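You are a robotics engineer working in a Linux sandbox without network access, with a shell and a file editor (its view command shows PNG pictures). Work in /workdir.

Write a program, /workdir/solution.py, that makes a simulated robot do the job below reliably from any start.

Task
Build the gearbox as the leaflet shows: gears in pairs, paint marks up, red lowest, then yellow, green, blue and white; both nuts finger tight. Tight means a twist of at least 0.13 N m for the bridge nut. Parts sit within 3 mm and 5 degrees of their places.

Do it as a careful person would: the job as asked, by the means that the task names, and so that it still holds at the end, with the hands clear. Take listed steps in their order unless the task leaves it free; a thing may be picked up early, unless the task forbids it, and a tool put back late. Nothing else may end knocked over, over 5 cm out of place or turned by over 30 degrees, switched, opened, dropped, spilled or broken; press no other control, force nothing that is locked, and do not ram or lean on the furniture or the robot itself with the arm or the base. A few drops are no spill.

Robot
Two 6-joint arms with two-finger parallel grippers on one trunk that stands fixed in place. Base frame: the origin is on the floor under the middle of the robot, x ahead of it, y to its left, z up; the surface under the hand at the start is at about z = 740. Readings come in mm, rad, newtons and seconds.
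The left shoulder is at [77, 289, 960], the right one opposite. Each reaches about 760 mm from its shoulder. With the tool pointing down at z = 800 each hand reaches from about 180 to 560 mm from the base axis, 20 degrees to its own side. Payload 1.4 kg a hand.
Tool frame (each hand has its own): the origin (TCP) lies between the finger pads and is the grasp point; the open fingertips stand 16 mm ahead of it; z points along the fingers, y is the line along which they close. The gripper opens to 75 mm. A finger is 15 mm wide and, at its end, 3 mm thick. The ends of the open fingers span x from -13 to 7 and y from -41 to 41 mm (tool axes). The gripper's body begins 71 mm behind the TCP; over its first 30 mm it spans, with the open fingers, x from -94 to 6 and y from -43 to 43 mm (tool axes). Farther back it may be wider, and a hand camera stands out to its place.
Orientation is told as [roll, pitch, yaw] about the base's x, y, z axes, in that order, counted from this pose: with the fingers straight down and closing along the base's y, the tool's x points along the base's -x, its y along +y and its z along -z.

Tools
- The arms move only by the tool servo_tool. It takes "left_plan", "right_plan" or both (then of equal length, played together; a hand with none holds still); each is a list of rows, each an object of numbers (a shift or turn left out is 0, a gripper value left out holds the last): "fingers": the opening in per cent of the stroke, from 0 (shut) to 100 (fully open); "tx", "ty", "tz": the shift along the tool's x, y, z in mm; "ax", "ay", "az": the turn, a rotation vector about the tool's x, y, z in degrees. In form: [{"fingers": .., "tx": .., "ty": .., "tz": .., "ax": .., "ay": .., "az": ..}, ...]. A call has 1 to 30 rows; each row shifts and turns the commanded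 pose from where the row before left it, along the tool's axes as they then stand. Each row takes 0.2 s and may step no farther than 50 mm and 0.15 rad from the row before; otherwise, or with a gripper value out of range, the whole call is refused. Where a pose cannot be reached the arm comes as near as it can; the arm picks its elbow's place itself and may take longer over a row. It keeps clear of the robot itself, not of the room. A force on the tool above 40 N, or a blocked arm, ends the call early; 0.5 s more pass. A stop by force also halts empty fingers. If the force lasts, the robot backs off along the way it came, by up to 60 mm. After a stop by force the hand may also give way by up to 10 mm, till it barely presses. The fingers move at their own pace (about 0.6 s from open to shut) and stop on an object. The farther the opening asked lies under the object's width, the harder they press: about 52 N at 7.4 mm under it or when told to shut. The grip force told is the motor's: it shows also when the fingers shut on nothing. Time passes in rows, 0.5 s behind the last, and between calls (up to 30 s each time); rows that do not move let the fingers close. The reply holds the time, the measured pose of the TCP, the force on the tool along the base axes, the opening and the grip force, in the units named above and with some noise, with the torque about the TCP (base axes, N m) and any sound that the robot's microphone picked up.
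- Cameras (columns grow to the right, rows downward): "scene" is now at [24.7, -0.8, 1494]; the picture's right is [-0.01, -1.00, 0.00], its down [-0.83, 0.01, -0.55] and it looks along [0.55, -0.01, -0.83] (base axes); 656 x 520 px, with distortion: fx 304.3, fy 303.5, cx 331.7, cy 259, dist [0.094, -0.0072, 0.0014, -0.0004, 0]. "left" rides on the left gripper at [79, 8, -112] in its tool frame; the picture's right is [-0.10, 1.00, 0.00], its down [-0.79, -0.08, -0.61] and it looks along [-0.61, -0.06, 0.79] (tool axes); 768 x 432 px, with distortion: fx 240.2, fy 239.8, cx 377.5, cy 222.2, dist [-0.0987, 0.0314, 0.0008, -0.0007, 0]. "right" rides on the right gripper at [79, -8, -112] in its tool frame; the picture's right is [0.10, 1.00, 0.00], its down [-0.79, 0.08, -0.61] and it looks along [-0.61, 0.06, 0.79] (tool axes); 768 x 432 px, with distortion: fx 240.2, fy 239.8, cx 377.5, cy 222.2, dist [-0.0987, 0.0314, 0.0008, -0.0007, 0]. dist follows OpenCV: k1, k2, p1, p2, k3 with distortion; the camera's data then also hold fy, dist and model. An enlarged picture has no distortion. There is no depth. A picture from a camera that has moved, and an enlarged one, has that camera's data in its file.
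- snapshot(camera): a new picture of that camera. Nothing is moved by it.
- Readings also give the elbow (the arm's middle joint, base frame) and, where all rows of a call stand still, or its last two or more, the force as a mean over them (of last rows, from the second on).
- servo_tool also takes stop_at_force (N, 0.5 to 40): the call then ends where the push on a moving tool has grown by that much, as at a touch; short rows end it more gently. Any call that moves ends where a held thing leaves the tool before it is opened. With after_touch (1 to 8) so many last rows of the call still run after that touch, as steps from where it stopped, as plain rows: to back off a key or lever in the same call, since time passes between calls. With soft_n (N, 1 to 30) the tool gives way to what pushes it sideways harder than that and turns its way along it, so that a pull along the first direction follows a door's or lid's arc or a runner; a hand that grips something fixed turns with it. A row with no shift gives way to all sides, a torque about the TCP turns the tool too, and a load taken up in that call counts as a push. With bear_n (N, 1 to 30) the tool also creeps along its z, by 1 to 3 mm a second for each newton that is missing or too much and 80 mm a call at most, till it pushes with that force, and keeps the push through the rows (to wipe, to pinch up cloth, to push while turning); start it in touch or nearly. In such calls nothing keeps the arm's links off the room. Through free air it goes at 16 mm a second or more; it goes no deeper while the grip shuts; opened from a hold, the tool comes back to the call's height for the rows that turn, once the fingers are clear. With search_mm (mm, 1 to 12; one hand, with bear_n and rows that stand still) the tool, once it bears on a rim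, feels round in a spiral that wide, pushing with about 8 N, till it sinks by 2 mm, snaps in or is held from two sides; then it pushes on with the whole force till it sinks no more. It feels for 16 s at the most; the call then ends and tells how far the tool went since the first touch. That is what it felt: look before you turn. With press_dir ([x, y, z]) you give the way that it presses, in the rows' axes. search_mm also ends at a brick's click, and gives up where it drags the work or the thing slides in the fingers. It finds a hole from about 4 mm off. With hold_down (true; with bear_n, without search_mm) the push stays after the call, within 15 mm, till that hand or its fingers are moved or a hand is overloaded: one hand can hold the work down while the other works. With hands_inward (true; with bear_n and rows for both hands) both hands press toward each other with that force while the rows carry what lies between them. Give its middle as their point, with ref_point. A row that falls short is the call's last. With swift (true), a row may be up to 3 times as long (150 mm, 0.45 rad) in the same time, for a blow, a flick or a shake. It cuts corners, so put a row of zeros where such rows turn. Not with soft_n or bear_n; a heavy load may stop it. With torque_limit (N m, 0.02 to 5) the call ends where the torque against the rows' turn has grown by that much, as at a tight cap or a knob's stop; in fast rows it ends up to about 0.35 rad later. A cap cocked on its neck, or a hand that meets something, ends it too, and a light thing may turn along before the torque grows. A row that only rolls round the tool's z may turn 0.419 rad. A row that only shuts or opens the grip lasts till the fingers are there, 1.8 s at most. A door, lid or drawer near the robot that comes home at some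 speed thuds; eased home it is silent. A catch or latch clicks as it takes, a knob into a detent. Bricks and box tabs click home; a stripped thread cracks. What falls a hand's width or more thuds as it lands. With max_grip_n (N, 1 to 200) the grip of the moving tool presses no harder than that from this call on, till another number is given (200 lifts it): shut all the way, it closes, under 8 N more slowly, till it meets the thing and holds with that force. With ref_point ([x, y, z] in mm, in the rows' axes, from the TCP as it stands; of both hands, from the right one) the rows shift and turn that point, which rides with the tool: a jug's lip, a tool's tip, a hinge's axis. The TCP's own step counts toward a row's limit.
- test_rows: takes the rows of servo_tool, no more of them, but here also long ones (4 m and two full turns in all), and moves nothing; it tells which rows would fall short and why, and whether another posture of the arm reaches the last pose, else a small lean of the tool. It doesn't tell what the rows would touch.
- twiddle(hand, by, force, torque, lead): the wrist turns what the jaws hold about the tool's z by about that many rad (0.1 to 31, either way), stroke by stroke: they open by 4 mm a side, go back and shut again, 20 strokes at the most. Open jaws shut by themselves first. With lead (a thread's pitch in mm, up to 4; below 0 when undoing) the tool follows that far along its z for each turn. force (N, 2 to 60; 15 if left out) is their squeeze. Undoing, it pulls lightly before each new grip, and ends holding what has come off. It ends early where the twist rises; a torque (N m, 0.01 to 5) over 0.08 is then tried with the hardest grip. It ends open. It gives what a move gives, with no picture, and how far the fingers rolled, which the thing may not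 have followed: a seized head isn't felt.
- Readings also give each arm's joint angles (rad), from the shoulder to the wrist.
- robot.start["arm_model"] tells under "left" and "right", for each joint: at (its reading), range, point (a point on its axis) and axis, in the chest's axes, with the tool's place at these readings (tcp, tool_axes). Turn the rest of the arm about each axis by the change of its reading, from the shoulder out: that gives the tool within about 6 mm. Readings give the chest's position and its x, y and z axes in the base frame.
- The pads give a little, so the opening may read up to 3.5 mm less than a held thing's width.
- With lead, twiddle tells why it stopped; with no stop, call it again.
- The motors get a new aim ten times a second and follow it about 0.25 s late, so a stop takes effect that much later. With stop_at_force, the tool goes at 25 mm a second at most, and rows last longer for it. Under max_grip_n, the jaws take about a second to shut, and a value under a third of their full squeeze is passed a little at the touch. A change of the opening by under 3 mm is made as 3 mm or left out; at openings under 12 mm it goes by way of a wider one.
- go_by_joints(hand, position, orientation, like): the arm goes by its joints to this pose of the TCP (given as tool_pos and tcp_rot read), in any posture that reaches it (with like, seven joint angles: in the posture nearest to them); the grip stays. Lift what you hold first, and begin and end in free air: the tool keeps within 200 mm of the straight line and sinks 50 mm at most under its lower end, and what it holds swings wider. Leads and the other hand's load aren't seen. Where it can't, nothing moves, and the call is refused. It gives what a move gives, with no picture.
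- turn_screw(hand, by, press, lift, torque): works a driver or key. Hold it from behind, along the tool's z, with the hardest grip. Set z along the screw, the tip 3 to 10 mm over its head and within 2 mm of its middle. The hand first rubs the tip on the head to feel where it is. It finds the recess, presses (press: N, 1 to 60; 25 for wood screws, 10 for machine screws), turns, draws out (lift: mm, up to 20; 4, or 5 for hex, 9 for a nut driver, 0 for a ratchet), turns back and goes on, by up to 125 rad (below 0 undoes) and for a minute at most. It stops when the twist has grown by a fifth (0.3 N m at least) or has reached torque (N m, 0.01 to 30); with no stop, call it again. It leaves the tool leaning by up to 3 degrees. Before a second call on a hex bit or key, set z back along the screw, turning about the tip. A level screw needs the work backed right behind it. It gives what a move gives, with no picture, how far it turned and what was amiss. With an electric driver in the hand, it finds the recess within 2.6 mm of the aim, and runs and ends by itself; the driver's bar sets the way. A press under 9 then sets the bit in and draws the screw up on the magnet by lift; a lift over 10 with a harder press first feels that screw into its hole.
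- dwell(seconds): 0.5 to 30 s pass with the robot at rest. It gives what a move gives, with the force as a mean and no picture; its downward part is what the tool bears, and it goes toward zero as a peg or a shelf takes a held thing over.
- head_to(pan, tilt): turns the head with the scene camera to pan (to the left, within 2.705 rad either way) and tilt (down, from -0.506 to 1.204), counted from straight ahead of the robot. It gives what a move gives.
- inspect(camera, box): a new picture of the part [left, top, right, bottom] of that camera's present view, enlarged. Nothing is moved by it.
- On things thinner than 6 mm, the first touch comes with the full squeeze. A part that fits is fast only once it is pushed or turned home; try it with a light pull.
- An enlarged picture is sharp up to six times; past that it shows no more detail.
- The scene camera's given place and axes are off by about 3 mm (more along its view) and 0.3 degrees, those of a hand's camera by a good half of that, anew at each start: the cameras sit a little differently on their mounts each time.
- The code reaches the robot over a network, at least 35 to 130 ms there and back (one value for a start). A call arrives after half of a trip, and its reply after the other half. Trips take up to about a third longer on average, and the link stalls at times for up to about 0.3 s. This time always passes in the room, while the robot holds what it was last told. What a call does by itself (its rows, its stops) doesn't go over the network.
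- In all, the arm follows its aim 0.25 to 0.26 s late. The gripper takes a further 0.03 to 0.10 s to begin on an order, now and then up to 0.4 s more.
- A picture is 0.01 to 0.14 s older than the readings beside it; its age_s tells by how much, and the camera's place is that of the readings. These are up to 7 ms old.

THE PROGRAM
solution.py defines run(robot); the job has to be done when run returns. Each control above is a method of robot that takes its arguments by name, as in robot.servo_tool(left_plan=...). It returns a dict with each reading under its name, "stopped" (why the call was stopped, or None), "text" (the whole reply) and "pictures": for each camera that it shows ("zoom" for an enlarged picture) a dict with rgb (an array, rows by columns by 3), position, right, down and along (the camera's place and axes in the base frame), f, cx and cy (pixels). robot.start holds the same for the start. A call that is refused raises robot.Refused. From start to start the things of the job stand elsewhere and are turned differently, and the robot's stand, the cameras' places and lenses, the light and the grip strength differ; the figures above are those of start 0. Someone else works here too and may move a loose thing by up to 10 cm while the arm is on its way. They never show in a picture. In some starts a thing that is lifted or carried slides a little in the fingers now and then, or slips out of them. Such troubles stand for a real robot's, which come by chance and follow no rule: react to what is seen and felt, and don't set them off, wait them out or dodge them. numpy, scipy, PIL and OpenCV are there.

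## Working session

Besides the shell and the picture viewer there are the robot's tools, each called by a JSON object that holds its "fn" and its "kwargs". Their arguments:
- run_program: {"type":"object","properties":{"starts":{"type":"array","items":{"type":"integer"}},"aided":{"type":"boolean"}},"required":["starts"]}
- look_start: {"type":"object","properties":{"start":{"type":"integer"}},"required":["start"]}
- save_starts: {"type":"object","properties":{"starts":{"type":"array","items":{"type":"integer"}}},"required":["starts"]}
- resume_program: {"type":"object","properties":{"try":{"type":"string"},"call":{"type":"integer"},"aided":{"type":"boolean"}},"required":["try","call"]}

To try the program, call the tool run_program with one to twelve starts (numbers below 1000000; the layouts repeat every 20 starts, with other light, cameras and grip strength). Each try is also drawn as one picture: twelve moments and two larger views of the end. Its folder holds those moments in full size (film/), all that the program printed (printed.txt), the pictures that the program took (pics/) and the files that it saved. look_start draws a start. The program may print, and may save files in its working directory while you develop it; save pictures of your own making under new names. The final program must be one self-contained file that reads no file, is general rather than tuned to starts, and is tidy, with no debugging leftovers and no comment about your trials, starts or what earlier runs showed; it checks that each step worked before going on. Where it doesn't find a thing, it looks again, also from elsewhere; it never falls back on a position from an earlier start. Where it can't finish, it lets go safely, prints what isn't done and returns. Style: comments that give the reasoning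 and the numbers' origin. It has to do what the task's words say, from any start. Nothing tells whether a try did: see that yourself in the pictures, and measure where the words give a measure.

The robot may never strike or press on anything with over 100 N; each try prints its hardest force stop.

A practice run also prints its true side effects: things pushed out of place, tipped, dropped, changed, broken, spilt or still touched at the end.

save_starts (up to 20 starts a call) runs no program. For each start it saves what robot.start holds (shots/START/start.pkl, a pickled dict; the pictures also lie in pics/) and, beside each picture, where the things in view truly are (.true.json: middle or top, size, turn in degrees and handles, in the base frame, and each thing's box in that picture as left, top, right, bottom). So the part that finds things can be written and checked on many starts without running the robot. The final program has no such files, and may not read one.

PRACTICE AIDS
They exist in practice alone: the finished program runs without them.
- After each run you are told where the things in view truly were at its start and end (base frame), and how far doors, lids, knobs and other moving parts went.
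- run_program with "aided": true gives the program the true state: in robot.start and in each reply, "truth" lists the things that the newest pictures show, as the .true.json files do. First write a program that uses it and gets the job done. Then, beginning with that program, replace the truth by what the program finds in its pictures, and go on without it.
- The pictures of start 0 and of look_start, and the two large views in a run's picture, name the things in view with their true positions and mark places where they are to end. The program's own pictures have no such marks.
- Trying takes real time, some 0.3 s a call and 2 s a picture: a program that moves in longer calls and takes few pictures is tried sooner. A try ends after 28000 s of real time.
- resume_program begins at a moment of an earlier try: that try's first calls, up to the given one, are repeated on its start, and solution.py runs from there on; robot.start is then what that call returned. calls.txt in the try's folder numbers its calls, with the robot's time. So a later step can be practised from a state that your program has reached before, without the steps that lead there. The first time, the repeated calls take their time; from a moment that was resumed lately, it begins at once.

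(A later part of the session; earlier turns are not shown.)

```bash
cd /workdir && cat src/30_calibration.py src/40_fitting.py
```

```text
# ------------------------------------------------------------------------------------------------
# Self-calibration: the hand cameras see the same corners of the room from many postures, and a
# bundle adjustment finds the joint offsets and camera mounts that make all pictures agree.
# ------------------------------------------------------------------------------------------------
def hand_mask(view):
    """White where a hand camera's whole picture is free of the hand itself."""
    mask = np.full(view.rgb.shape[:2], 255, np.uint8)
    # The fingertips lie just above the picture's middle; the open hand widens below them.
    outline = [(0.37, 0.38), (0.63, 0.38), (0.77, 0.68), (0.72, 1), (0.28, 1), (0.23, 0.68)]
    return cv2.fillPoly(mask, [np.int32(outline * view.size)], 0)


def match_corners(views):
    """SIFT corners followed over the pictures: picture index, track index and bearing of each."""
    sift = cv2.SIFT_create(contrastThreshold=0.015)
    bearings, looks = [], []
    for view in views:
        keys, look = sift.detectAndCompute(cv2.cvtColor(view.rgb, cv2.COLOR_RGB2GRAY), hand_mask(view))
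        # SIFT doubles the picture first, which shifts its corners by a quarter pixel.
        bearings.append(view.bearings(np.array([key.pt for key in keys]) - 0.25))
        looks.append(np.sqrt(look / look.sum(1, keepdims=True)))
    first = np.cumsum([0] + [len(b) for b in bearings])
    links = []
    for i in range(len(views)):
        for j in range(i):
            alike = looks[i] @ looks[j].T
            a, b = np.arange(len(alike)), alike.argmax(1)
            mutual, best = alike.argmax(0)[b] == a, alike[a, b]
            alike[a, b] = -1
            clear = mutual & (1 - best < 0.75 ** 2 * (1 - alike.max(1)))     # Lowe's ratio test
            a, b = a[clear], b[clear]
            if len(a) < 20:
                continue
            x, y = bearings[i][a], bearings[j][b]
            _, fits = cv2.findEssentialMat(x[:, :2] / x[:, 2:], y[:, :2] / y[:, 2:], np.eye(3),
                                           cv2.USAC_MAGSAC, 0.999, 1 / views[i].f[0])
            if fits is not None and fits.sum() >= 20:
                links.append(np.c_[first[i] + a, first[j] + b][fits[:, 0] > 0])
    if not links:
        raise Trouble("the hand cameras show nothing to calibrate on")
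    links = np.vstack(links)
    graph = sparse.coo_matrix((np.ones(len(links)), links.T), shape=(first[-1],) * 2)
    track = connected_components(graph, directed=False)[1]
    picture = np.repeat(np.arange(len(views)), np.diff(first))
    length = np.bincount(track)
    pictures_in = np.bincount(np.unique(np.c_[track, picture], axis=0)[:, 0])
    keep = ((length >= 3) & (length == pictures_in))[track]
    return picture[keep], np.unique(track[keep], return_inverse=True)[1], np.vstack(bearings)[keep]


def summed(index, values, count):
    total = np.zeros((count,) + values.shape[1:])
    np.add.at(total, index, values)
    return total


def triangulate(positions, rays, track, pull=3e-4):
    """The point nearest to each track's rays; rays that hardly cross give one 0.6 m away."""
    count = track.max() + 1
    across = np.eye(3) - rays[:, :, None] * rays[:, None, :]
    A = summed(track, across + pull * np.eye(3), count)
    b = summed(track, np.einsum("nij,nj->ni", across, positions) + pull * (positions + 600 * rays),
               count)
    return np.linalg.solve(A, b[..., None])[..., 0]


def adjust_bundle(shots, picture, track, bearing):
    """Fits each arm's `errors` to its shots, a list of (arm, posture, view).

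    The unknowns are the corners, each picture's own pose, and the arms' errors; each pose is tied
    to what its arm's model gives.  Returns the median miss of a corner in pixels.
    """
    arms = list(dict.fromkeys(arm for arm, _, _ in shots))
    n, m, count, size = len(shots), len(arms), track.max() + 1, len(ERROR_SPREAD)
    focal = shots[0][2].f[0]
    pos, R = map(np.array, zip(*[arm.camera_pose(posture) for arm, posture, _ in shots]))
    corners = None
    for scale in [20] * 5 + [5] * 5 + [2] * 3 + [0] + [2] * 4 + [0.5] * 12:    # px; 0: start anew
        rays = np.einsum("nij,nj->ni", R[picture], bearing)
        if corners is None or not scale:
            corners = triangulate(pos[picture], rays, track)
        if not scale:
            continue
        reach = corners[track] - pos[picture]
        length = np.linalg.norm(reach, axis=1)
        way = reach / length[:, None]
        miss = focal * (way - rays)
        weight = 1 / (scale ** 2 + np.sum(miss ** 2, 1))        # Cauchy: outliers count little
        Jx = focal * (np.eye(3) - way[:, :, None] * way[:, None, :]) / length[:, None, None]
        Jc = np.concatenate([-Jx, focal * cross_matrix(rays)], 2)
        JxT, JcT = (weight[:, None, None] * J.transpose(0, 2, 1) for J in (Jx, Jc))
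        depth = np.bincount(track, length) / np.bincount(track)
        Hx = summed(track, JxT @ Jx, count) + np.eye(3) * (4 / (scale * depth) ** 2)[:, None, None]
        gx = summed(track, np.einsum("nij,nj->ni", JxT, miss), count).ravel()
        rows, cols = np.broadcast_arrays(6 * picture[:, None, None] + np.arange(6)[:, None],
                                         3 * track[:, None, None] + np.arange(3))
        W = sparse.csr_matrix(((JcT @ Jx).ravel(), (rows.ravel(), cols.ravel())),
                              shape=(6 * n, 3 * count))
        Hx_inv = sparse.bsr_matrix((np.linalg.inv(Hx), np.arange(count), np.arange(count + 1)))

        # Normal equations with the corners eliminated, then the ties and the priors on top.
        H, g = np.zeros((6 * n + size * m,) * 2), np.zeros(6 * n + size * m)
        H[:6 * n, :6 * n] = (sparse.block_diag(list(summed(picture, JcT @ Jc, n)))
                             - W @ Hx_inv @ W.T).toarray()
        g[:6 * n] = (summed(picture, np.einsum("nij,nj->ni", JcT, miss), n).ravel()
                     - W @ (Hx_inv @ gx))
        for i, (arm, posture, _) in enumerate(shots):
            model_pos, model_R = arm.camera_pose(posture)
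            by_joint = arm.chain.jacobian(posture.q, model_pos)
            spread = by_joint * JOINT_SCATTER @ (by_joint * JOINT_SCATTER).T
            tie = np.linalg.inv(spread + np.diag(np.repeat([0.2, 3e-4], 3) ** 2))
            J = np.hstack([np.eye(6), -arm.error_effects(posture)])
            index = np.r_[6 * i + np.arange(6), 6 * n + size * arms.index(arm) + np.arange(size)]
            H[np.ix_(index, index)] += J.T @ tie @ J
            g[index] += J.T @ tie @ np.r_[pos[i] - model_pos, turn_of(R[i] @ model_R.T)]
        prior = np.tile(ERROR_SPREAD, m) ** -2.0
        H[6 * n:, 6 * n:] += np.diag(prior)
        g[6 * n:] += prior * np.concatenate([arm.errors - ERROR_GUESS for arm in arms])

        step = -np.linalg.solve(H, g)
        moves = step[:6 * n].reshape(n, 6)
        shift = -(Hx_inv @ (gx + W.T @ step[:6 * n])).reshape(-1, 3)
        corners += shift * np.minimum(1, 0.3 * depth / (np.linalg.norm(shift, axis=1) + 1e-9))[:, None]
        pos, R = pos + moves[:, :3], Rotation.from_rotvec(moves[:, 3:]).as_matrix() @ R
        for arm, change in zip(arms, step[6 * n:].reshape(m, size)):
            arm.errors = arm.errors + change
    adjust_bundle.dev = (pos, R, corners, np.sqrt(np.diag(np.linalg.inv(H)))[6 * n:].reshape(m, size))  # DEV
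    return float(np.median(np.linalg.norm(miss, axis=1)))


# ------------------------------------------------------------------------------------------------
# Finding a thing of known shape in a picture, by laying its edges on the picture's edges.
# ------------------------------------------------------------------------------------------------
def line_rows(a, b, m, n):
    count = int(2.5 * np.sqrt(norm(b - a)))
    rows = np.tile([a, unit(b - a), 0 * a, m, n], (count, 1, 1))
    rows[:, 0] += (np.arange(count)[:, None] + 0.5) / count * (b - a)
    return rows


class Shape:
    """The edges of a thing in its own frame: z up its axis, from the middle of its top face.

    rims:   (radius, z, face, y): circles; face is +1 or -1 where the plain top face lies outside
            or inside the circle, else 0.
    tubes:  (inner radius, outer radius, low z, high z): they give silhouettes and hide edges.
    lines:  (start, end, normal of one face, normal of the other): straight edges.
    period: the turn about z after which it looks the same; 0 for a round thing.
    """

    def __init__(self, rims=(), tubes=(), lines=(), silhouettes=True, period=0.0):
        self.rims, self.tubes, self.silhouettes, self.period = rims, tubes, silhouettes, period
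        # A row for each point: its place, tangent, way into the top face, and its faces' normals.
        rows = [np.zeros((0, 5, 3)), *(line_rows(*line) for line in lines)]
        for radius, z, face, *y in rims:
            out = heading(np.linspace(0, 2 * np.pi, int(30 + 2 * radius), endpoint=False))
            rows.append(np.stack([vec(0, sum(y), z) + radius * out, np.cross(UP, out), face * out, 0 * out, 0 * out], 1))
        self.rows = np.vstack(rows)

    def round_part(self):
        """The edges that stay where they are as the thing turns about its z."""
        return Shape([rim for rim in self.rims if not any(rim[3:])], self.tubes, (), self.silhouettes)

    def edges(self, eye):
        """Points on the edges seen from `eye`, their tangents, and the way into the top face."""
        rows = [self.rows[np.einsum("nij,nj->ni", self.rows[:, 3:], eye - self.rows[:, 0]).max(1) >= 0]]
        for _, radius, low, high in self.tubes if self.silhouettes else ():
            graze = np.arccos(min(radius / norm(eye[:2]), 1))
            for out in heading(np.arctan2(eye[1], eye[0]) + vec(-graze, graze)):
                rows.append(line_rows(radius * out + low * UP, radius * out + high * UP, out, out))
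        rows = np.vstack(rows)
        return rows[~self.hides(rows[:, 0], eye), :3].transpose(1, 0, 2)

    def hides(self, points, eye, margin=-0.35):
        """Whether the ray from each point to the eye passes through one of the tubes."""
        ray, hidden = eye - points, np.zeros(len(points), bool)
        nearest = -np.sum(points[:, :2] * ray[:, :2], 1) / np.sum(ray[:, :2] ** 2, 1)
        for inner, outer, low, high in self.tubes:
            t = (vec(low - margin, high + margin)[:, None] - points[:, 2]) / ray[:, 2]
            t = np.clip(np.sort(t, 0), 0, 1)
            t = np.vstack([t, np.clip(nearest, *t)])
            radii = np.linalg.norm(points[:, :2] + t[..., None] * ray[:, :2], axis=2)
            hidden |= (t[1] > t[0]) & (radii.min(0) < outer + margin) & (radii.max(0) > inner - margin)
        return hidden

    def corners(self, margin):
        """The corners of a box round the edges."""
        points = np.vstack([self.edges(vec(1e-3, 0, 1e3))[0], self.edges(vec(1e3, 0, 1e2))[0]])
        return np.array(list(product(*zip(points.min(0) - margin, points.max(0) + margin))))


def in_fingers(local, gap, margin):
    """Whether points (tool axes) lie in a finger: 3 mm thick and 12 mm wide at its end, from where
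    it thickens by a third of its length and widens at 45 degrees on the side away from the camera."""
    x, y, back = local[..., 0], np.abs(local[..., 1]) - gap / 2, 16 - local[..., 2]
    return ((back > -margin) & (x < 7 + margin) & (x > -5 - back - margin)
            & (y > -margin) & (y < 4 + back / 3 + margin))


def behind_hand(view, points):
    """Which points are hidden in a hand camera's picture by the fingers or by what they hold."""
    if view.hand is None:
        return np.zeros(len(points), bool)
    p, R, gap, held = view.hand
    rays = points[:, None] + np.linspace(0.01, 0.9, 60)[:, None] * (view.pos - points)[:, None]
    hidden = in_fingers((rays - p) @ R, gap, 0.5).any(1)
    if held is not None:
        pose = held.pose.moved(p, R)
        for y, radius, low, high in held.part.blocks:
            block, middle = Shape(tubes=[(-1, radius, low, high)]), pose.point((0, y, 0))
            hidden |= block.hides((points - middle) @ pose.R, (view.pos - middle) @ pose.R, margin=1.0)
    return hidden


class Pose:
    """Where a thing is: position and axes, with the covariance of their shift and turn."""

    def __init__(self, p, R=np.eye(3), shift=0.0, tilt=0.0, spin=0.0):
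        self.p, self.R, self.cov, self.support = np.array(p, float), R, np.zeros((6, 6)), 0.0
        self.cov = self.loosened(shift, tilt, spin).cov

    def loosened(self, shift, tilt=0.0, spin=0.0):
        """The same pose, less sure by so much; `shift` is one number or one for each axis."""
        pose, along = copy(self), np.outer(self.R[:, 2], self.R[:, 2])
        pose.cov = self.cov + 1e-9 * np.eye(6)
        pose.cov[:3, :3] += np.diag(np.broadcast_to(shift, 3) ** 2.0)
        pose.cov[3:, 3:] += tilt ** 2 * (np.eye(3) - along) + spin ** 2 * along
        return pose

    def moved(self, p, R):
        """This pose, told in a frame that lies at p with the axes R, in the outer frame."""
        pose, both = copy(self), np.kron(np.eye(2), R)
        pose.p, pose.R, pose.cov = p + R @ self.p, R @ self.R, both @ self.cov @ both.T
        return pose

    def at(self, local, R=np.eye(3)):
        """The pose of another frame on the same thing."""
        pose, lever = copy(self), np.eye(6)
        pose.p, pose.R = self.point(local), self.R @ R
        lever[:3, 3:] = -cross_matrix(pose.p - self.p)
        pose.cov = lever @ self.cov @ lever.T
        return pose

    def seen_from(self, p, R):
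        return self.moved(-R.T @ p, R.T)

    def point(self, local):
        return self.p + np.asarray(local, float) @ self.R.T

    @property
    def axis(self):
        return self.R[:, 2]


def visible_edges(shape, view, p, R):
    """A shape's edges in a picture: the points, their pixels, the edges' normals in the picture,
    and which of them bound the top face (their normals point away from it)."""
    points, tangents, inward = (x @ R.T for x in shape.edges((view.pos - p) @ R))
    points = points + p
    pixels = view.project(points)
    normals = unit((view.project(points + 0.01 * tangents) - pixels)[:, ::-1] * [1, -1])
    facing = np.sum((view.project(points + 0.01 * inward) - pixels) * normals, 1)
    normals[facing > 0] *= -1
    seen = view.inside(pixels, 4) & ~behind_hand(view, points)
    return points[seen], pixels[seen], normals[seen], inward.any(1)[seen]


@lru_cache(maxsize=4)
def gradients(view, blur):
    image = cv2.GaussianBlur(view.image, (0, 0), blur)
    return [cv2.Sobel(image, cv2.CV_32F, *order, scale=0.125) for order in ((1, 0), (0, 1))]


@lru_cache(maxsize=8)
def edge_field(view, blur):
    """The direction of the edge at each pixel as a doubled angle, of length 1 where it is clear."""
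    gx, gy = gradients(view, max(0.6 * blur, 0.8))
    xx, yy, xy = (np.sum(a * b, 2) for a, b in ((gx, gx), (gy, gy), (gx, gy)))
    field = np.dstack([xx - yy, 2 * xy]) / (xx + yy + (8 / (blur + 1.5)) ** 2)[..., None]
    return cv2.GaussianBlur(field, (0, 0), 0.5 * blur)


def edge_scores(shape, view, p, R, shifts, blur, spins=None):
    """How well a shape's edges run along the picture's when it is shifted so from p, and turned by
    these small rotation vectors."""
    points, _, normals, _ = visible_edges(shape, view, p, R)
    if len(points) < 12:
        return np.full(shifts.shape[:-1], -1.0)
    some = np.linspace(0, len(points) - 1, min(len(points), 100)).astype(int)
    doubled = np.c_[normals[:, 0] ** 2 - normals[:, 1] ** 2, 2 * normals.prod(1)][some]
    moved = points[some] + shifts[..., None, :]
    if spins is not None:
        moved += (points[some] - points.mean(0)) @ cross_matrix(-spins)
    return np.sum(sample(edge_field(view, round(blur, 1)), view.project(moved)) * doubled, -1).mean(-1)


def peaks(score, count):
    """The flat indices of the highest local maxima of a map."""
    index = np.flatnonzero((score == cv2.dilate(score, np.ones((3, 3)))) & (score > -0.5))
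    return index[np.argsort(-score.flat[index])][:count]


def rough_places(shape, view, prior, R, count):
    """The best few positions on a grid over all that the prior allows (three deviations): across
    the picture, and in as many layers of depth as make a difference to the thing's size in it."""
    cov, ray = prior.cov[:3, :3], prior.p - view.pos
    J = (view.project(prior.p + 0.01 * np.eye(3)) - view.project(prior.p)).T / 0.01
    spread = J @ cov @ J.T + 1e-3 * np.eye(2)
    step = max(0.6 * view.scale(prior.p), 1.0, np.linalg.det(spread) ** 0.25 / 12)
    reach = np.ceil(np.minimum(3 * np.sqrt(np.diag(spread)) / step, 60)).astype(int)
    grid = step * np.stack(np.mgrid[-reach[0]:reach[0] + 1, -reach[1]:reach[1] + 1], -1)
    pull = grid @ np.linalg.inv(spread)
    deep = (ray @ np.linalg.solve(cov, ray)) ** -0.5         # as a share of the distance
    pixels = visible_edges(shape, view, prior.p, R)[1]
    layers = min(int(2 * deep * np.abs(pixels - view.project(prior.p)).max(initial=0) / step), 6)
    depths = np.arange(-layers, layers + 1)[:, None, None] * 3 / (layers + 0.5)
    shifts = (pull @ J @ cov + ray) * (1 + deep * depths[..., None]) - ray
    score = (np.array([edge_scores(shape, view, prior.p, R, layer, step) for layer in shifts])
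             - 0.004 * (np.sum(pull * grid, -1) + depths ** 2))
    shifts = np.take_along_axis(shifts, score.argmax(0)[None, :, :, None], 0)
    return prior.p + shifts.reshape(-1, 3)[peaks(score.max(0), count)]


def nearest_edges(view, pixels, normals, on_face, reach):
    """How far along its normal each point finds an edge, and how clear that edge is (0 to 1)."""
    steps = np.linspace(-2, 2, 25) * reach
    where = pixels[:, None] + steps[:, None] * normals[:, None]
    gx, gy = (sample(slope, where) for slope in gradients(view, 1.0))
    nx, ny = normals.T[:, :, None, None]
    across, along = (np.sum(g ** 2, 2) for g in (gx * nx + gy * ny, gx * ny - gy * nx))
    strength = np.sqrt(np.maximum(across - 3 * along, 0))
    before, here, after = strength[:, :-2], strength[:, 1:-1], strength[:, 2:]
    clear = (here >= before) * (here > after) * here ** 2 / (here ** 2 + 1.5 ** 2)
    if on_face.any():
        # Of the two edges of a chamfer, the one counts that has the top face's colour behind it.
        behind = view.sample(where[on_face, 1:-1] - 2.2 * normals[on_face, None])
        face = np.median(behind[:, 5:10].reshape(-1, 3), 0)
        unlike = np.linalg.norm(behind - face, axis=2) / (12 + 0.12 * norm(face))
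        clear[on_face] *= 0.25 + 0.75 / (1 + unlike ** 2)
    best = np.argmax(clear * here ** 0.3 * np.exp(-0.5 * (steps[1:-1] / reach) ** 2), 1)
    before, here, after, clear = (x[np.arange(len(best)), best] for x in (before, here, after, clear))
    between = 0.5 * (after - before) / np.maximum(2 * here - before - after, 1e-6)
    return steps[1:-1][best] + np.clip(between, -1, 1) * (steps[1] - steps[0]), clear


def refined(shape, view, prior, p, R):
    """Gauss-Newton steps that lay the edges on ever nearer edges of the picture."""
    pose, sureness = copy(prior), np.linalg.inv(prior.cov)
    for reach in (1.0, 0.8, 0.6, 0.5, 0.4, 0.3, 0.3, 0.3):       # mm
        points, pixels, normals, on_face = visible_edges(shape, view, p, R)
        if len(points) < 12:
            return prior
        reach = max(reach * view.scale(p), 0.9 + reach)
        miss, clear = nearest_edges(view, pixels, normals, on_face, reach)
        weight = clear / (1 + (2 * miss / reach) ** 2) ** 2
        by_shift = np.einsum("nkj,nj->nk", view.project(points[:, None] + 0.01 * np.eye(3))
                             - pixels[:, None], normals) / 0.01
        J = np.hstack([by_shift, np.cross(points - p, by_shift)])
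        # Neighbouring points err alike, so they are counted as ten, each good to 0.6 px.
        JT = J.T * weight * 10 / len(points) / 0.6 ** 2
        pose.cov = np.linalg.inv(JT @ J + sureness)
        step = pose.cov @ (JT @ miss - sureness @ np.r_[p - prior.p, turn_of(R @ prior.R.T)])
        p, R = p + step[:3], turn(step[3:]) @ R
    pose.p, pose.R = p, R
    pose.support = np.sum(clear * (np.abs(miss) < 0.6 * reach)) / (len(points) + 10)
    return pose


def fit(shape, view, prior, turns=((0, 0, 0),)):
    """The pose at which a shape fits a picture best, starting from these turns of the prior.
    Its `support` is the share of its edges that the picture shows."""
    # Distance is told by apparent size, which blur and chamfers falsify by some tenths of a per
    # cent; the fit takes that as extra freedom, and what it used of it is taken out afterwards.
    ray, loose = np.r_[prior.p - view.pos, 0, 0, 0], copy(prior)
    loose.cov, loose.support = prior.cov + np.outer(ray, ray) * 0.004 ** 2, 0.0
    starts = [(p, R) for R in (turn(rotvec) @ prior.R for rotvec in turns)
              for p in rough_places(shape, view, loose, R, 3 if len(turns) < 3 else 1)]
    pose = max([loose] + [refined(shape, view, loose, p, R) for p, R in starts],
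               key=lambda pose: pose.support)
    gain = prior.cov @ np.linalg.inv(loose.cov)
    step = gain @ np.r_[pose.p - prior.p, turn_of(pose.R @ prior.R.T)]
    pose.p, pose.R = prior.p + step[:3], turn(step[3:]) @ prior.R
    pose.cov = prior.cov - gain @ prior.cov + gain @ pose.cov @ gain.T
    return pose
```

```bash
cd /workdir && cat src/45_parts.py src/50_survey.py src/52_fallen.py
```

```text
# ------------------------------------------------------------------------------------------------
# The kit's parts.  Their sizes were measured in the hand cameras' pictures.
# ------------------------------------------------------------------------------------------------
MAT = 752.0                  # the mat's top; the frame is levelled so that it lies there
THIN, THICK = 8.5, 11.0      # the shafts' radii
SHAFT_LENGTH = 155.0
BEARING_TOP, SHAFT_TOP, STUD_TOP = MAT + 30, MAT + 160, MAT + 174
SHOULDER, BRIDGE_TOP = MAT + 146.5, MAT + 158.5      # the bridge lies on the posts' shoulders
# The base and the bridge have their origin on the thick shaft's axis and y toward the thin one's.
SHAFT_AT, STUD_AT = {THIN: 62.0, THICK: 0.0}, {THIN: 125.0, THICK: -75.0}
BRIDGE_MIDDLE, BRIDGE_SIZE = vec(0, 25, 0), vec(44, 232, 12)
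NUT_FLATS, NUT_HEIGHT, PITCH = 17.0, 13.0, 1.5


def prism(corners, height):
    """The top and upright edges of a prism over these corners, given counter-clockwise."""
    corners = np.array(corners, float)
    following = np.roll(corners, -1, 0)
    sides = unit(np.cross(following - corners, UP))
    return ([(a, b, UP, side) for a, b, side in zip(corners, following, sides)]
            + [(a, a - height * UP, m, n) for a, m, n in zip(corners, sides, np.roll(sides, 1, 0))])


def gear_shape(bore, pitch_radius):
    return Shape([(bore + 1.5, 0, 1), (bore + 6.0, 0, -1)],
                 [(bore + 0.5, bore + 6.5, -7, 0), (bore + 0.5, pitch_radius + 2, -19, -7)], silhouettes=False)


def toothed_shape(bore, teeth):
    """A gear as seen from any side.  The teeth are trapezoids, 2 pi mm apart on the pitch circle."""
    corners = np.array([(teeth + out) * heading((2 * np.pi * k + along) / teeth) for k in range(teeth)
                        for out, along in ((-2.45, -1.9), (1.55, -0.85), (1.55, 0.85), (-2.45, 1.9))])
    lines = [(a + z * UP, b + z * UP, way * UP, way * UP)
             for a, b in zip(corners, np.roll(corners, -1, 0)) for z, way in ((-7.5, 1), (-19, -1))]
    lines += [(tip - 7.5 * UP, tip - 19 * UP, unit(tip), unit(tip)) for tip in corners[1::4]]
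    return Shape([*gear_shape(bore, teeth).rims, (bore + 1.0, -19, 0)],
                 [(bore + 0.5, bore + 6.5, -7, 0), (bore + 0.5, teeth - 2.5, -19, -7.5)], lines,
                 silhouettes=False, period=2 * np.pi / teeth)


def ring_shape(bore, radius, height):
    return Shape([(bore + 1.0, 0, 1), (radius - 0.4, 0, -1), (radius, 0.4 - height, 0)],
                 [(bore + 0.6, radius, -height, 0)])


def shaft_top_shape(radius, length):
    return Shape([(radius - 2, 0, -1), (radius, -2, 0)], [(-1, radius, -length, -2)])


def shaft_foot_shape(radius, length):
    return Shape([(radius, 2, 0)], [(-1, radius, 2, length)])


def shaft_shape(radius):
    """A shaft as seen from any side; it is told in pieces so that its flanks count the most."""
    cuts = np.linspace(2 - SHAFT_LENGTH, -2, 6)
    return Shape([(radius - 2, 0, 0), (radius, -2, 0), (radius, cuts[0], 0), (radius - 2, -SHAFT_LENGTH, 0)],
                 [(-1, radius, low, high) for low, high in zip(cuts, cuts[1:])])


def bearing_shape(bore):
    return Shape([(bore + 4.05, 0, 1), (bore + 8.95, 0, -1)])


STUD_SHAPE = Shape([(4, 0, -1), (5, -1.8, 0), (8.7, -27, 0)], [(-1, 5, -27, -1.5), (-1, 9, -50, -27.5)])
STUD_TIP = Shape(STUD_SHAPE.rims[:2], [(-1, 5, -15, -1.5)])      # what stands out of the bridge
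NUT_SHAPE = Shape([(5.25, 0, 1), (11, -12.7, 0), (5.25, -13, 0)], [(5, 8.4, -11, 0), (5, 11, -13, -11)],
                  prism(NUT_FLATS / np.sqrt(3) * heading(np.arange(6) * np.pi / 3), 10.5),
                  silhouettes=False, period=np.pi / 3)
BRIDGE_SHAPE = Shape([(radius, 1, 0, y) for bore, y in SHAFT_AT.items() for radius in (bore + 0.7, bore + 5.6)]
                     + [(6.3, 0, 0, y) for y in STUD_AT.values()],
                     lines=prism(BRIDGE_MIDDLE + BRIDGE_SIZE / 2 * [[1, 1, 0], [-1, 1, 0], [-1, -1, 0], [1, -1, 0]], 12),
                     period=2 * np.pi)
# Either end of the bridge, from the middle of its stud hole, with y toward the other end.
BRIDGE_END = Shape([(6.3, 0, 0)], lines=prism([(-22, 60, 0), (-22, -16, 0), (22, -16, 0), (22, 60, 0)], 12)[:3])

# Top faces as the cameras show them: a colour, and the range of its brightest channel.
TINTS = {"red": ((200, 70, 68), 60, 255), "yellow": ((205, 180, 55), 70, 255),
         "green": ((55, 150, 85), 50, 255), "blue": ((65, 108, 200), 60, 255),
         "white": ((210, 210, 210), 125, 255), "black": ((40, 40, 44), 0, 95),
         "brass": ((170, 135, 55), 40, 255), "steel": ((150, 150, 155), 40, 255)}


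class Part:
    """A part of the kit.  `height` is that of its top face when it stands on the mat; the fingers
    take it by `width`, down to `depth` under that face; its tint shows on a circle of radius
    `mark`; `blocks` are cylinders (y, radius, low z, high z) that hold it; `leads` are the points
    of its underside that have to find their way when it is put in place.  `shape` has the edges
    that show from above, `whole` those that show from any side."""

    def __init__(self, kind, name, shape, height, width, depth, tint, mark, blocks,
                 bore=0.0, mass=0.0, teeth=0, whole=None):
        self.kind, self.name, self.shape, self.whole = kind, name, shape, whole or shape
        self.height, self.width, self.depth = height, width, depth
        self.tint, self.mark = tint, mark * heading(np.arange(12) * np.pi / 6)
        self.blocks, self.bore, self.mass, self.teeth = np.array(blocks, float), bore, mass, teeth
        self.leads, self.middle = -height * UP[None], vec(0, self.blocks[:, 0].mean(), 0)
        self.centre = self.middle - height / 2 * UP
        self.pose, self.placed = None, False
        self.first_seen = self.last_seen = None

    def belongs(self, onto, station, level, seated=None):
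        """Tells its place in the gearbox: on which other part, at which y of the base, with its top
        at which height, and the edges that it shows there."""
        self.onto, self.station, self.level, self.seated = onto, station, level, seated or self.shape
        return self

    def stands(self):
        """Whether it stands upright on the mat, as far as a picture can tell."""
        return self.pose.axis[2] > np.cos(0.09) and abs(self.pose.p[2] - MAT - self.height) < 4

    def overturned(self):
        return self.pose is not None and self.pose.axis[2] < np.cos(1.0)

    def outline(self):
        return self.seated if self.placed else self.whole if self.overturned() else self.shape

    def forget(self):
        """Has it looked for anew."""
        if self.pose:
            self.last_seen, self.pose, self.placed = self.pose.point(self.centre), None, False


def steel(radius, bore, height):
    """The mass (kg) of a steel ring."""
    return 7.85e-6 * np.pi * (radius ** 2 - bore ** 2) * height


def ring(name, bore, radius, height, tint):
    return Part("ring", name, ring_shape(bore, radius, height), height, 2 * radius, height - 1, tint, bore + 3,
                [(0, radius, -height, 0)], bore, steel(radius, bore, height))


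def gear(name, bore, teeth, tint):
    """The gears are of module 2, so the number of teeth is also the pitch radius.  They are taken
    by the hub, which stands 7 mm high."""
    return Part("gear", name, gear_shape(bore, teeth), 19, 2 * bore + 13, 7, tint, bore + 3.7,
                [(0, teeth + 2, -19, -7), (0, bore + 6.5, -7, 0)], bore, steel(teeth - 1, bore, 12), teeth,
                toothed_shape(bore, teeth))


def side_of_kit(bore, size, finish):
    """The bearing, shaft, rings, stud and nut of one side of the gearbox, from the bottom up."""
    bearing = Part("bearing", f"{size} bearing", bearing_shape(bore), BEARING_TOP - MAT, 0, 0, "black", bore + 6.5,
                   [(0, bore + 18.5, -30, 0)], bore).belongs(None, SHAFT_AT[bore], BEARING_TOP)
    shaft = Part("shaft", f"{size} shaft", shaft_top_shape(bore, 120), SHAFT_LENGTH, 2 * bore, 30, "steel", 3,
                 [(0, bore, -SHAFT_LENGTH, 0)], bore, steel(bore, 0, SHAFT_LENGTH), whole=shaft_shape(bore))
    shaft.belongs(bearing, SHAFT_AT[bore], SHAFT_TOP, shaft_top_shape(bore, 12))
    rings = [ring(f"{size} collar", bore, bore + 8, 8, "brass"),
             *(gear(f"{tint} {finish} gear", bore, teeth if bore == THIN else 62 - teeth, tint)
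               for tint, teeth in (("red", 18), ("yellow", 22), ("green", 26), ("blue", 30), ("white", 34))),
             ring(f"{size} sleeve", bore, bore + 5.5, 12, "black")]
    for part, level in zip(rings, BEARING_TOP + np.cumsum([part.height for part in rings])):
        hiding = [*part.shape.tubes, (-1, bore + 1, 0, SHAFT_TOP - level)]
        part.belongs(shaft, SHAFT_AT[bore], level, Shape(part.shape.rims, hiding, silhouettes=False))
    stud = Part("stud", f"stud by the {size} shaft", STUD_SHAPE, STUD_TOP - MAT, 0, 0, "steel", 2,
                [(0, 5, -50, 0), (0, 9, -STUD_TOP + MAT, SHOULDER - STUD_TOP)]).belongs(None, STUD_AT[bore], STUD_TOP)
    nut = Part("nut", f"nut by the {size} shaft", NUT_SHAPE, NUT_HEIGHT, NUT_FLATS, 9, "brass", 7, [(0, 11, -13, 0)],
               mass=0.02).belongs(stud, STUD_AT[bore], BRIDGE_TOP + NUT_HEIGHT)
    bearing.placed = stud.placed = True      # they are of a piece with the base
    return bearing, shaft, rings, stud, nut


class Kit:
    """All the parts; `order` is that in which the leaflet has them put in place."""

    def __init__(self):
        self.bearings, self.shafts, rings, self.studs, self.nuts = zip(side_of_kit(THIN, "thin", "bright"),
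                                                                       side_of_kit(THICK, "thick", "dark"))
        self.rings = [part for pair in zip(*rings) for part in pair]
        self.gears = [part for part in self.rings if part.kind == "gear"]
        self.bridge = Part("bridge", "bridge", BRIDGE_SHAPE, 12, 44, 11, "brass", THICK + 3.2,
                           [(y, 24, -12, 0) for y in np.linspace(-72, 122, 11)], mass=0.27).belongs(None, 0, BRIDGE_TOP)
        self.bridge.leads = np.array([(0, y, -12) for y in STUD_AT.values()])
        self.order = [*self.shafts, *self.rings, self.bridge, *self.nuts]
        self.parts = [*self.bearings, *self.studs, *self.order]


# ------------------------------------------------------------------------------------------------
# Finding the parts.  A tile is a picture and the area (x0, x1, y0, y1) of the table that it shows.
# ------------------------------------------------------------------------------------------------
TABLE = (280, 660, -450, 450)        # all of the table that the hands reach


def table_grid(area, step, z):
    x, y = np.mgrid[area[0]:area[1]:step, area[2]:area[3]:step]
    return np.dstack([x, y, np.full_like(x, z)])


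def tint_likeness(colours, tint):
    """0 to 1: by hue and saturation, which the light changes little, and a wide range of shade."""
    colour, darkest, brightest = TINTS[tint]
    chroma = lambda c: (c + 10) / np.sum(c + 10, -1, keepdims=True)
    shade = colours.max(-1)
    astray = np.maximum(darkest - shade, 0) + np.maximum(shade - brightest, 0)
    unlike = np.sum((chroma(colours) - chroma(vec(*colour))) ** 2, -1)
    return np.exp(-0.5 * (unlike / 0.11 ** 2 + (astray / 20) ** 2))


def toothed(view, pose, teeth):
    """0 to 1: how much of the flicker along a gear's pitch circle has the rhythm of its teeth."""
    angles = np.arange(360) * np.pi / 180
    grey = view.colours(pose.point(teeth * heading(angles) - 7 * UP)).mean(1)
    power = np.abs(np.fft.rfft(grey)) ** 2
    return power[teeth - 1:teeth + 2].sum() / (power[12:60].sum() + 1e4)


def likeness(part, view, pose, by_teeth=False):
    """0 to 1: how surely the thing that was fitted at this pose is that part."""
    # The bridge's outline is its own, and its bushes turn pale in glare.
    if part.kind == "bridge" or pose.axis @ unit(view.pos - pose.p) < 0.2:
        return pose.support
    # A shaft that passes through the part may hide half of its marks.
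    value = pose.support * np.percentile(tint_likeness(view.colours(pose.point(part.mark)), part.tint), 67)
    return value * min(1, 0.1 + 2 * toothed(view, pose, part.teeth)) if by_teeth and part.teeth else value


def search(part, tiles):
    """Where pictures show a part standing upright, as (pose, picture), the likeliest first.  The tint
    picks the places at which the edges are tried."""
    step, shape, rough, found = 1.5, part.outline(), [], []
    for view, area in tiles:
        places = table_grid(area, step, part.level if part.placed else MAT + part.height)
        middle, pixels = places.mean((0, 1)), view.project(places[:, :, None] + part.mark[::3])
        likely = (tint_likeness(view.sample(pixels), part.tint).mean(-1) > 0.4) & view.inside(pixels).all(-1)
        score = np.full(likely.shape, -1.0)
        score[likely] = edge_scores(shape.round_part(), view, middle, np.eye(3),
                                    places[likely] - middle, step * view.scale(middle))
        rough += [(score.flat[i], view, places.reshape(-1, 3)[i]) for i in peaks(score, 5)]
    for _, view, p in sorted(rough, key=lambda r: -r[0])[:10]:
        turns = [turn(spin * UP) for spin in np.arange(0, shape.period or 0.01, 0.05)]
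        R = max(turns, key=lambda R: edge_scores(shape, view, p, R, np.zeros(3), step * view.scale(p)))
        pose = fit(shape, view, Pose(p, R, (1.5, 1.5, 0.3), 0.005, 0.1))
        found.append((likeness(part, view, pose, by_teeth=True), Pose(pose.p, pose.R), view))
    return [(pose, view) for value, pose, view in sorted(found, key=lambda f: -f[0]) if value > 0.3]


def areas(rows, columns):
    xs, ys = np.linspace(*TABLE[:2], rows + 1), np.linspace(*TABLE[2:], columns + 1)
    return [(*xs[i:i + 2], *ys[j:j + 2]) for i, j in product(range(rows), range(columns))]


def scene_tiles(robot, rows, columns, pan=0.0, tilt=1.0):
    """The table in so many enlarged pictures of the scene camera."""
    robot.head_to(pan=pan, tilt=tilt)
    lens, tiles = View(robot.snapshot(camera="scene")["pictures"]["scene"]), []
    for area in areas(rows, columns):
        corners = list(product(area[:2] + vec(-25, 25), area[2:] + vec(-25, 25), (MAT, SHAFT_TOP + 5)))
        tiles.append((View(robot.inspect(camera="scene", box=box_round(lens, corners))["pictures"]["zoom"]), area))
    return tiles


def hand_tiles(arm):
    """What a hand's camera shows well of the table, in areas small enough to be seen from one angle."""
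    view, cells = arm.look(), areas(4, 9)
    middles = np.array([(np.mean(cell[:2]), np.mean(cell[2:]), MAT + 15) for cell in cells])
    shown = view.inside(view.project(middles), 20) & ~behind_hand(view, middles)
    return [(view, cell) for cell, middle, seen in zip(cells, middles, shown) if seen and view.scale(middle) > 0.55]


def observe(arm, shape, prior, turns=((0, 0, 0),)):
    """Takes an enlarged picture of where a thing should be, and fits its shape there."""
    spread = 2.5 * np.sqrt(np.diag(prior.cov)[:3])
    view = arm.look(prior.point(shape.corners(4)) + np.array(list(product(*zip(-spread, spread)))) @ prior.R.T)
    return fit(shape, view, prior, turns), view


def sight(arm, part, prior, shape=None, turns=((0, 0, 0),)):
    """Measures a part where it should be; what does not show is looked at again from higher up."""
    for rise, enough in ((0, 0.25), (15, 0.15)):     # a part gives 0.3 to 0.8, an empty place under 0.1
        if rise:
            arm.go(arm.goal[0] + rise * UP, step=8)
        pose, view = observe(arm, shape or part.outline(), prior, turns)
        note('   like', part.name, '%.2f' % likeness(part, view, pose))  # DEV
        if likeness(part, view, pose) > enough:
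            part.pose = pose
            return pose
    raise Trouble(f"the {part.name} is not to be seen where it should be")


# ------------------------------------------------------------------------------------------------
# Finding a part that has fallen, and may lie any way.
# ------------------------------------------------------------------------------------------------
# For each kind of part: the steps in place and turn that its edges cannot slip through, and how far
# from upright it may lie.  Rings and shafts are alike at both ends, and the long bridge lands flat.
LYING = {"shaft": (3.0, 0.09, np.pi / 2), "ring": (1.5, 0.22, np.pi / 2), "gear": (1.5, 0.22, np.pi),
         "nut": (1.5, 0.22, np.pi), "bridge": (3.0, 0.1, 0.2)}


def changes(before, after):
    """The areas of the table that look different in two sets of tiles from the same place."""
    grid = table_grid(TABLE, 1.5, MAT + 12)
    differs = np.zeros(grid.shape, np.float32)
    for (old, (x0, x1, y0, y1)), (new, _) in zip(before, after):
        within = np.all((grid[..., :2] >= (x0, y0)) & (grid[..., :2] < (x1, y1)), -1)
        differs[within] = new.colours(grid[within]) - old.colours(grid[within])
    # Smoothed so, the pictures' grain stays under 6 grey levels, and a part gives 20 and more.
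    differs = cv2.GaussianBlur(np.abs(cv2.GaussianBlur(differs, (0, 0), 1)).max(2), (0, 0), 4)
    count, labels = cv2.connectedComponents(np.uint8(differs > 14))
    patches = [grid[labels == label] for label in range(1, count)]
    return [area_round(patch, 6) for patch in patches if len(patch) > 20]


def area_round(points, margin):
    (x0, y0, _), (x1, y1, _) = np.min(points, 0) - margin, np.max(points, 0) + margin
    return x0, x1, y0, y1


def middle_of(area):
    return vec(np.mean(area[:2]), np.mean(area[2:]), MAT + 12)


def leanings(step, most):
    """Turns that lean the upright every way by up to `most`, about `step` apart."""
    rounds = [(tilt, int(2 * np.pi * np.sin(tilt) / step) + 1) for tilt in np.linspace(0, most, round(most / step) + 1)]
    return [turn(tilt * axis) for tilt, count in rounds for axis in heading(2 * np.pi * np.arange(count) / count)]


def tinted(part, view, p, R):
    """0 to 1: how well the colours at these places suit the part's top; a gear's underside is bare."""
    shows = (part.kind != "bridge") & ((view.pos - p) @ R[:, 2] > (0 if part.kind == "gear" else -np.inf))
    return np.where(shows, tint_likeness(view.colours(p[..., None, :] + part.mark[::3] @ R.T), part.tint).mean(-1), 0.7)


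def telling(part, view, p, R):
    """Whether a fit at this pose would mean anything: seen edge-on a gear fits any line, and seen
    end-on a shaft fits any ring."""
    facing = np.abs(unit(view.pos - p) @ R[:, 2])
    return facing > 0.4 if part.kind == "gear" else facing < (0.8 if part.kind == "shaft" else 1.1)


def resting_poses(part, view, area, count):
    """The poses of a coarse grid, with the part's lowest point on the mat, that suit a picture best."""
    step, spacing, most = LYING[part.kind]
    shape = part.whole.round_part() if part.kind == "gear" else part.whole
    body, rays = points_of(part.blocks)[:, :3] - part.centre, table_grid(area, step, MAT + 12) - view.pos
    blur, poses = step * view.scale(middle_of(area)), []
    for lean, spin in product(leanings(spacing, most), np.arange(0, shape.period or spacing, spacing)):
        R = lean @ turn(spin * UP)
        places = view.pos + rays * (MAT - (body @ R[2]).min() - view.pos[2]) / rays[..., 2:] - R @ part.centre
        middle, usable = places.mean((0, 1)), telling(part, view, places, R)
        if usable.any():
            score = (edge_scores(shape, view, middle, R, places - middle, blur)
                     * (0.3 + tinted(part, view, places, R)) * usable)
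            poses += [(score.flat[i], places.reshape(-1, 3)[i], R) for i in peaks(score, 3)]
    return [pose[1:] for pose in sorted(poses, key=lambda pose: -pose[0])[:count]]


def shaken(shape, view, p, R, reach, angle):
    """The best of many poses within so much of a shift and a turn from p, R: its score, p and R."""
    shifts, spins = np.random.default_rng(0).uniform(-1, 1, (2, 1500, 3)) * vec(reach, angle)[:, None, None]
    score = edge_scores(shape, view, p, R, shifts, max(0.6 * reach * view.scale(p), 1), spins)
    best, pivot = score.argmax(), visible_edges(shape, view, p, R)[0].mean(0)
    return score[best], pivot + shifts[best] + turn(spins[best]) @ (p - pivot), turn(spins[best]) @ R


def search_fallen(part, view, area):
    """Where a picture shows a part in an area of the table: the likeliest poses, as (likeness, pose)."""
    (step, spacing, _), shape, found = LYING[part.kind], part.whole, []
    rough = [shaken(shape, view, p, R, step, 0.7 * spacing) for p, R in resting_poses(part, view, area, 120)]
    for _, p, R in sorted(rough, key=lambda r: -r[0] * (0.3 + tinted(part, view, *r[1:])))[:12]:
        _, p, R = shaken(shape, view, p, R, 0.6 * step, 0.3 * spacing)
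        prior, ray = Pose(p + R @ part.centre, R, 0.7, 0.08, 0.05), unit(p - view.pos)
        prior.cov[:3, :3] += np.outer(ray, ray) * 8 ** 2     # it may rest on something else
        pose = prior = prior.at(-part.centre)
        for _ in range(2):
            pose = refined(shape, view, prior, pose.p, pose.R)
        # Teeth fit many things by chance, so the circles count by themselves; and a part rather lies
        # low than stands on end.
        rounds = fit(shape.round_part(), view, Pose(pose.p, pose.R, 0.3)).support
        found.append((np.sqrt(pose.support * rounds * tinted(part, view, pose.p, pose.R)) * telling(part, view, pose.p, pose.R)
                      * np.exp(-max(pose.point(part.centre)[2] - MAT - 15, 0) / 150), pose))
    return found
```

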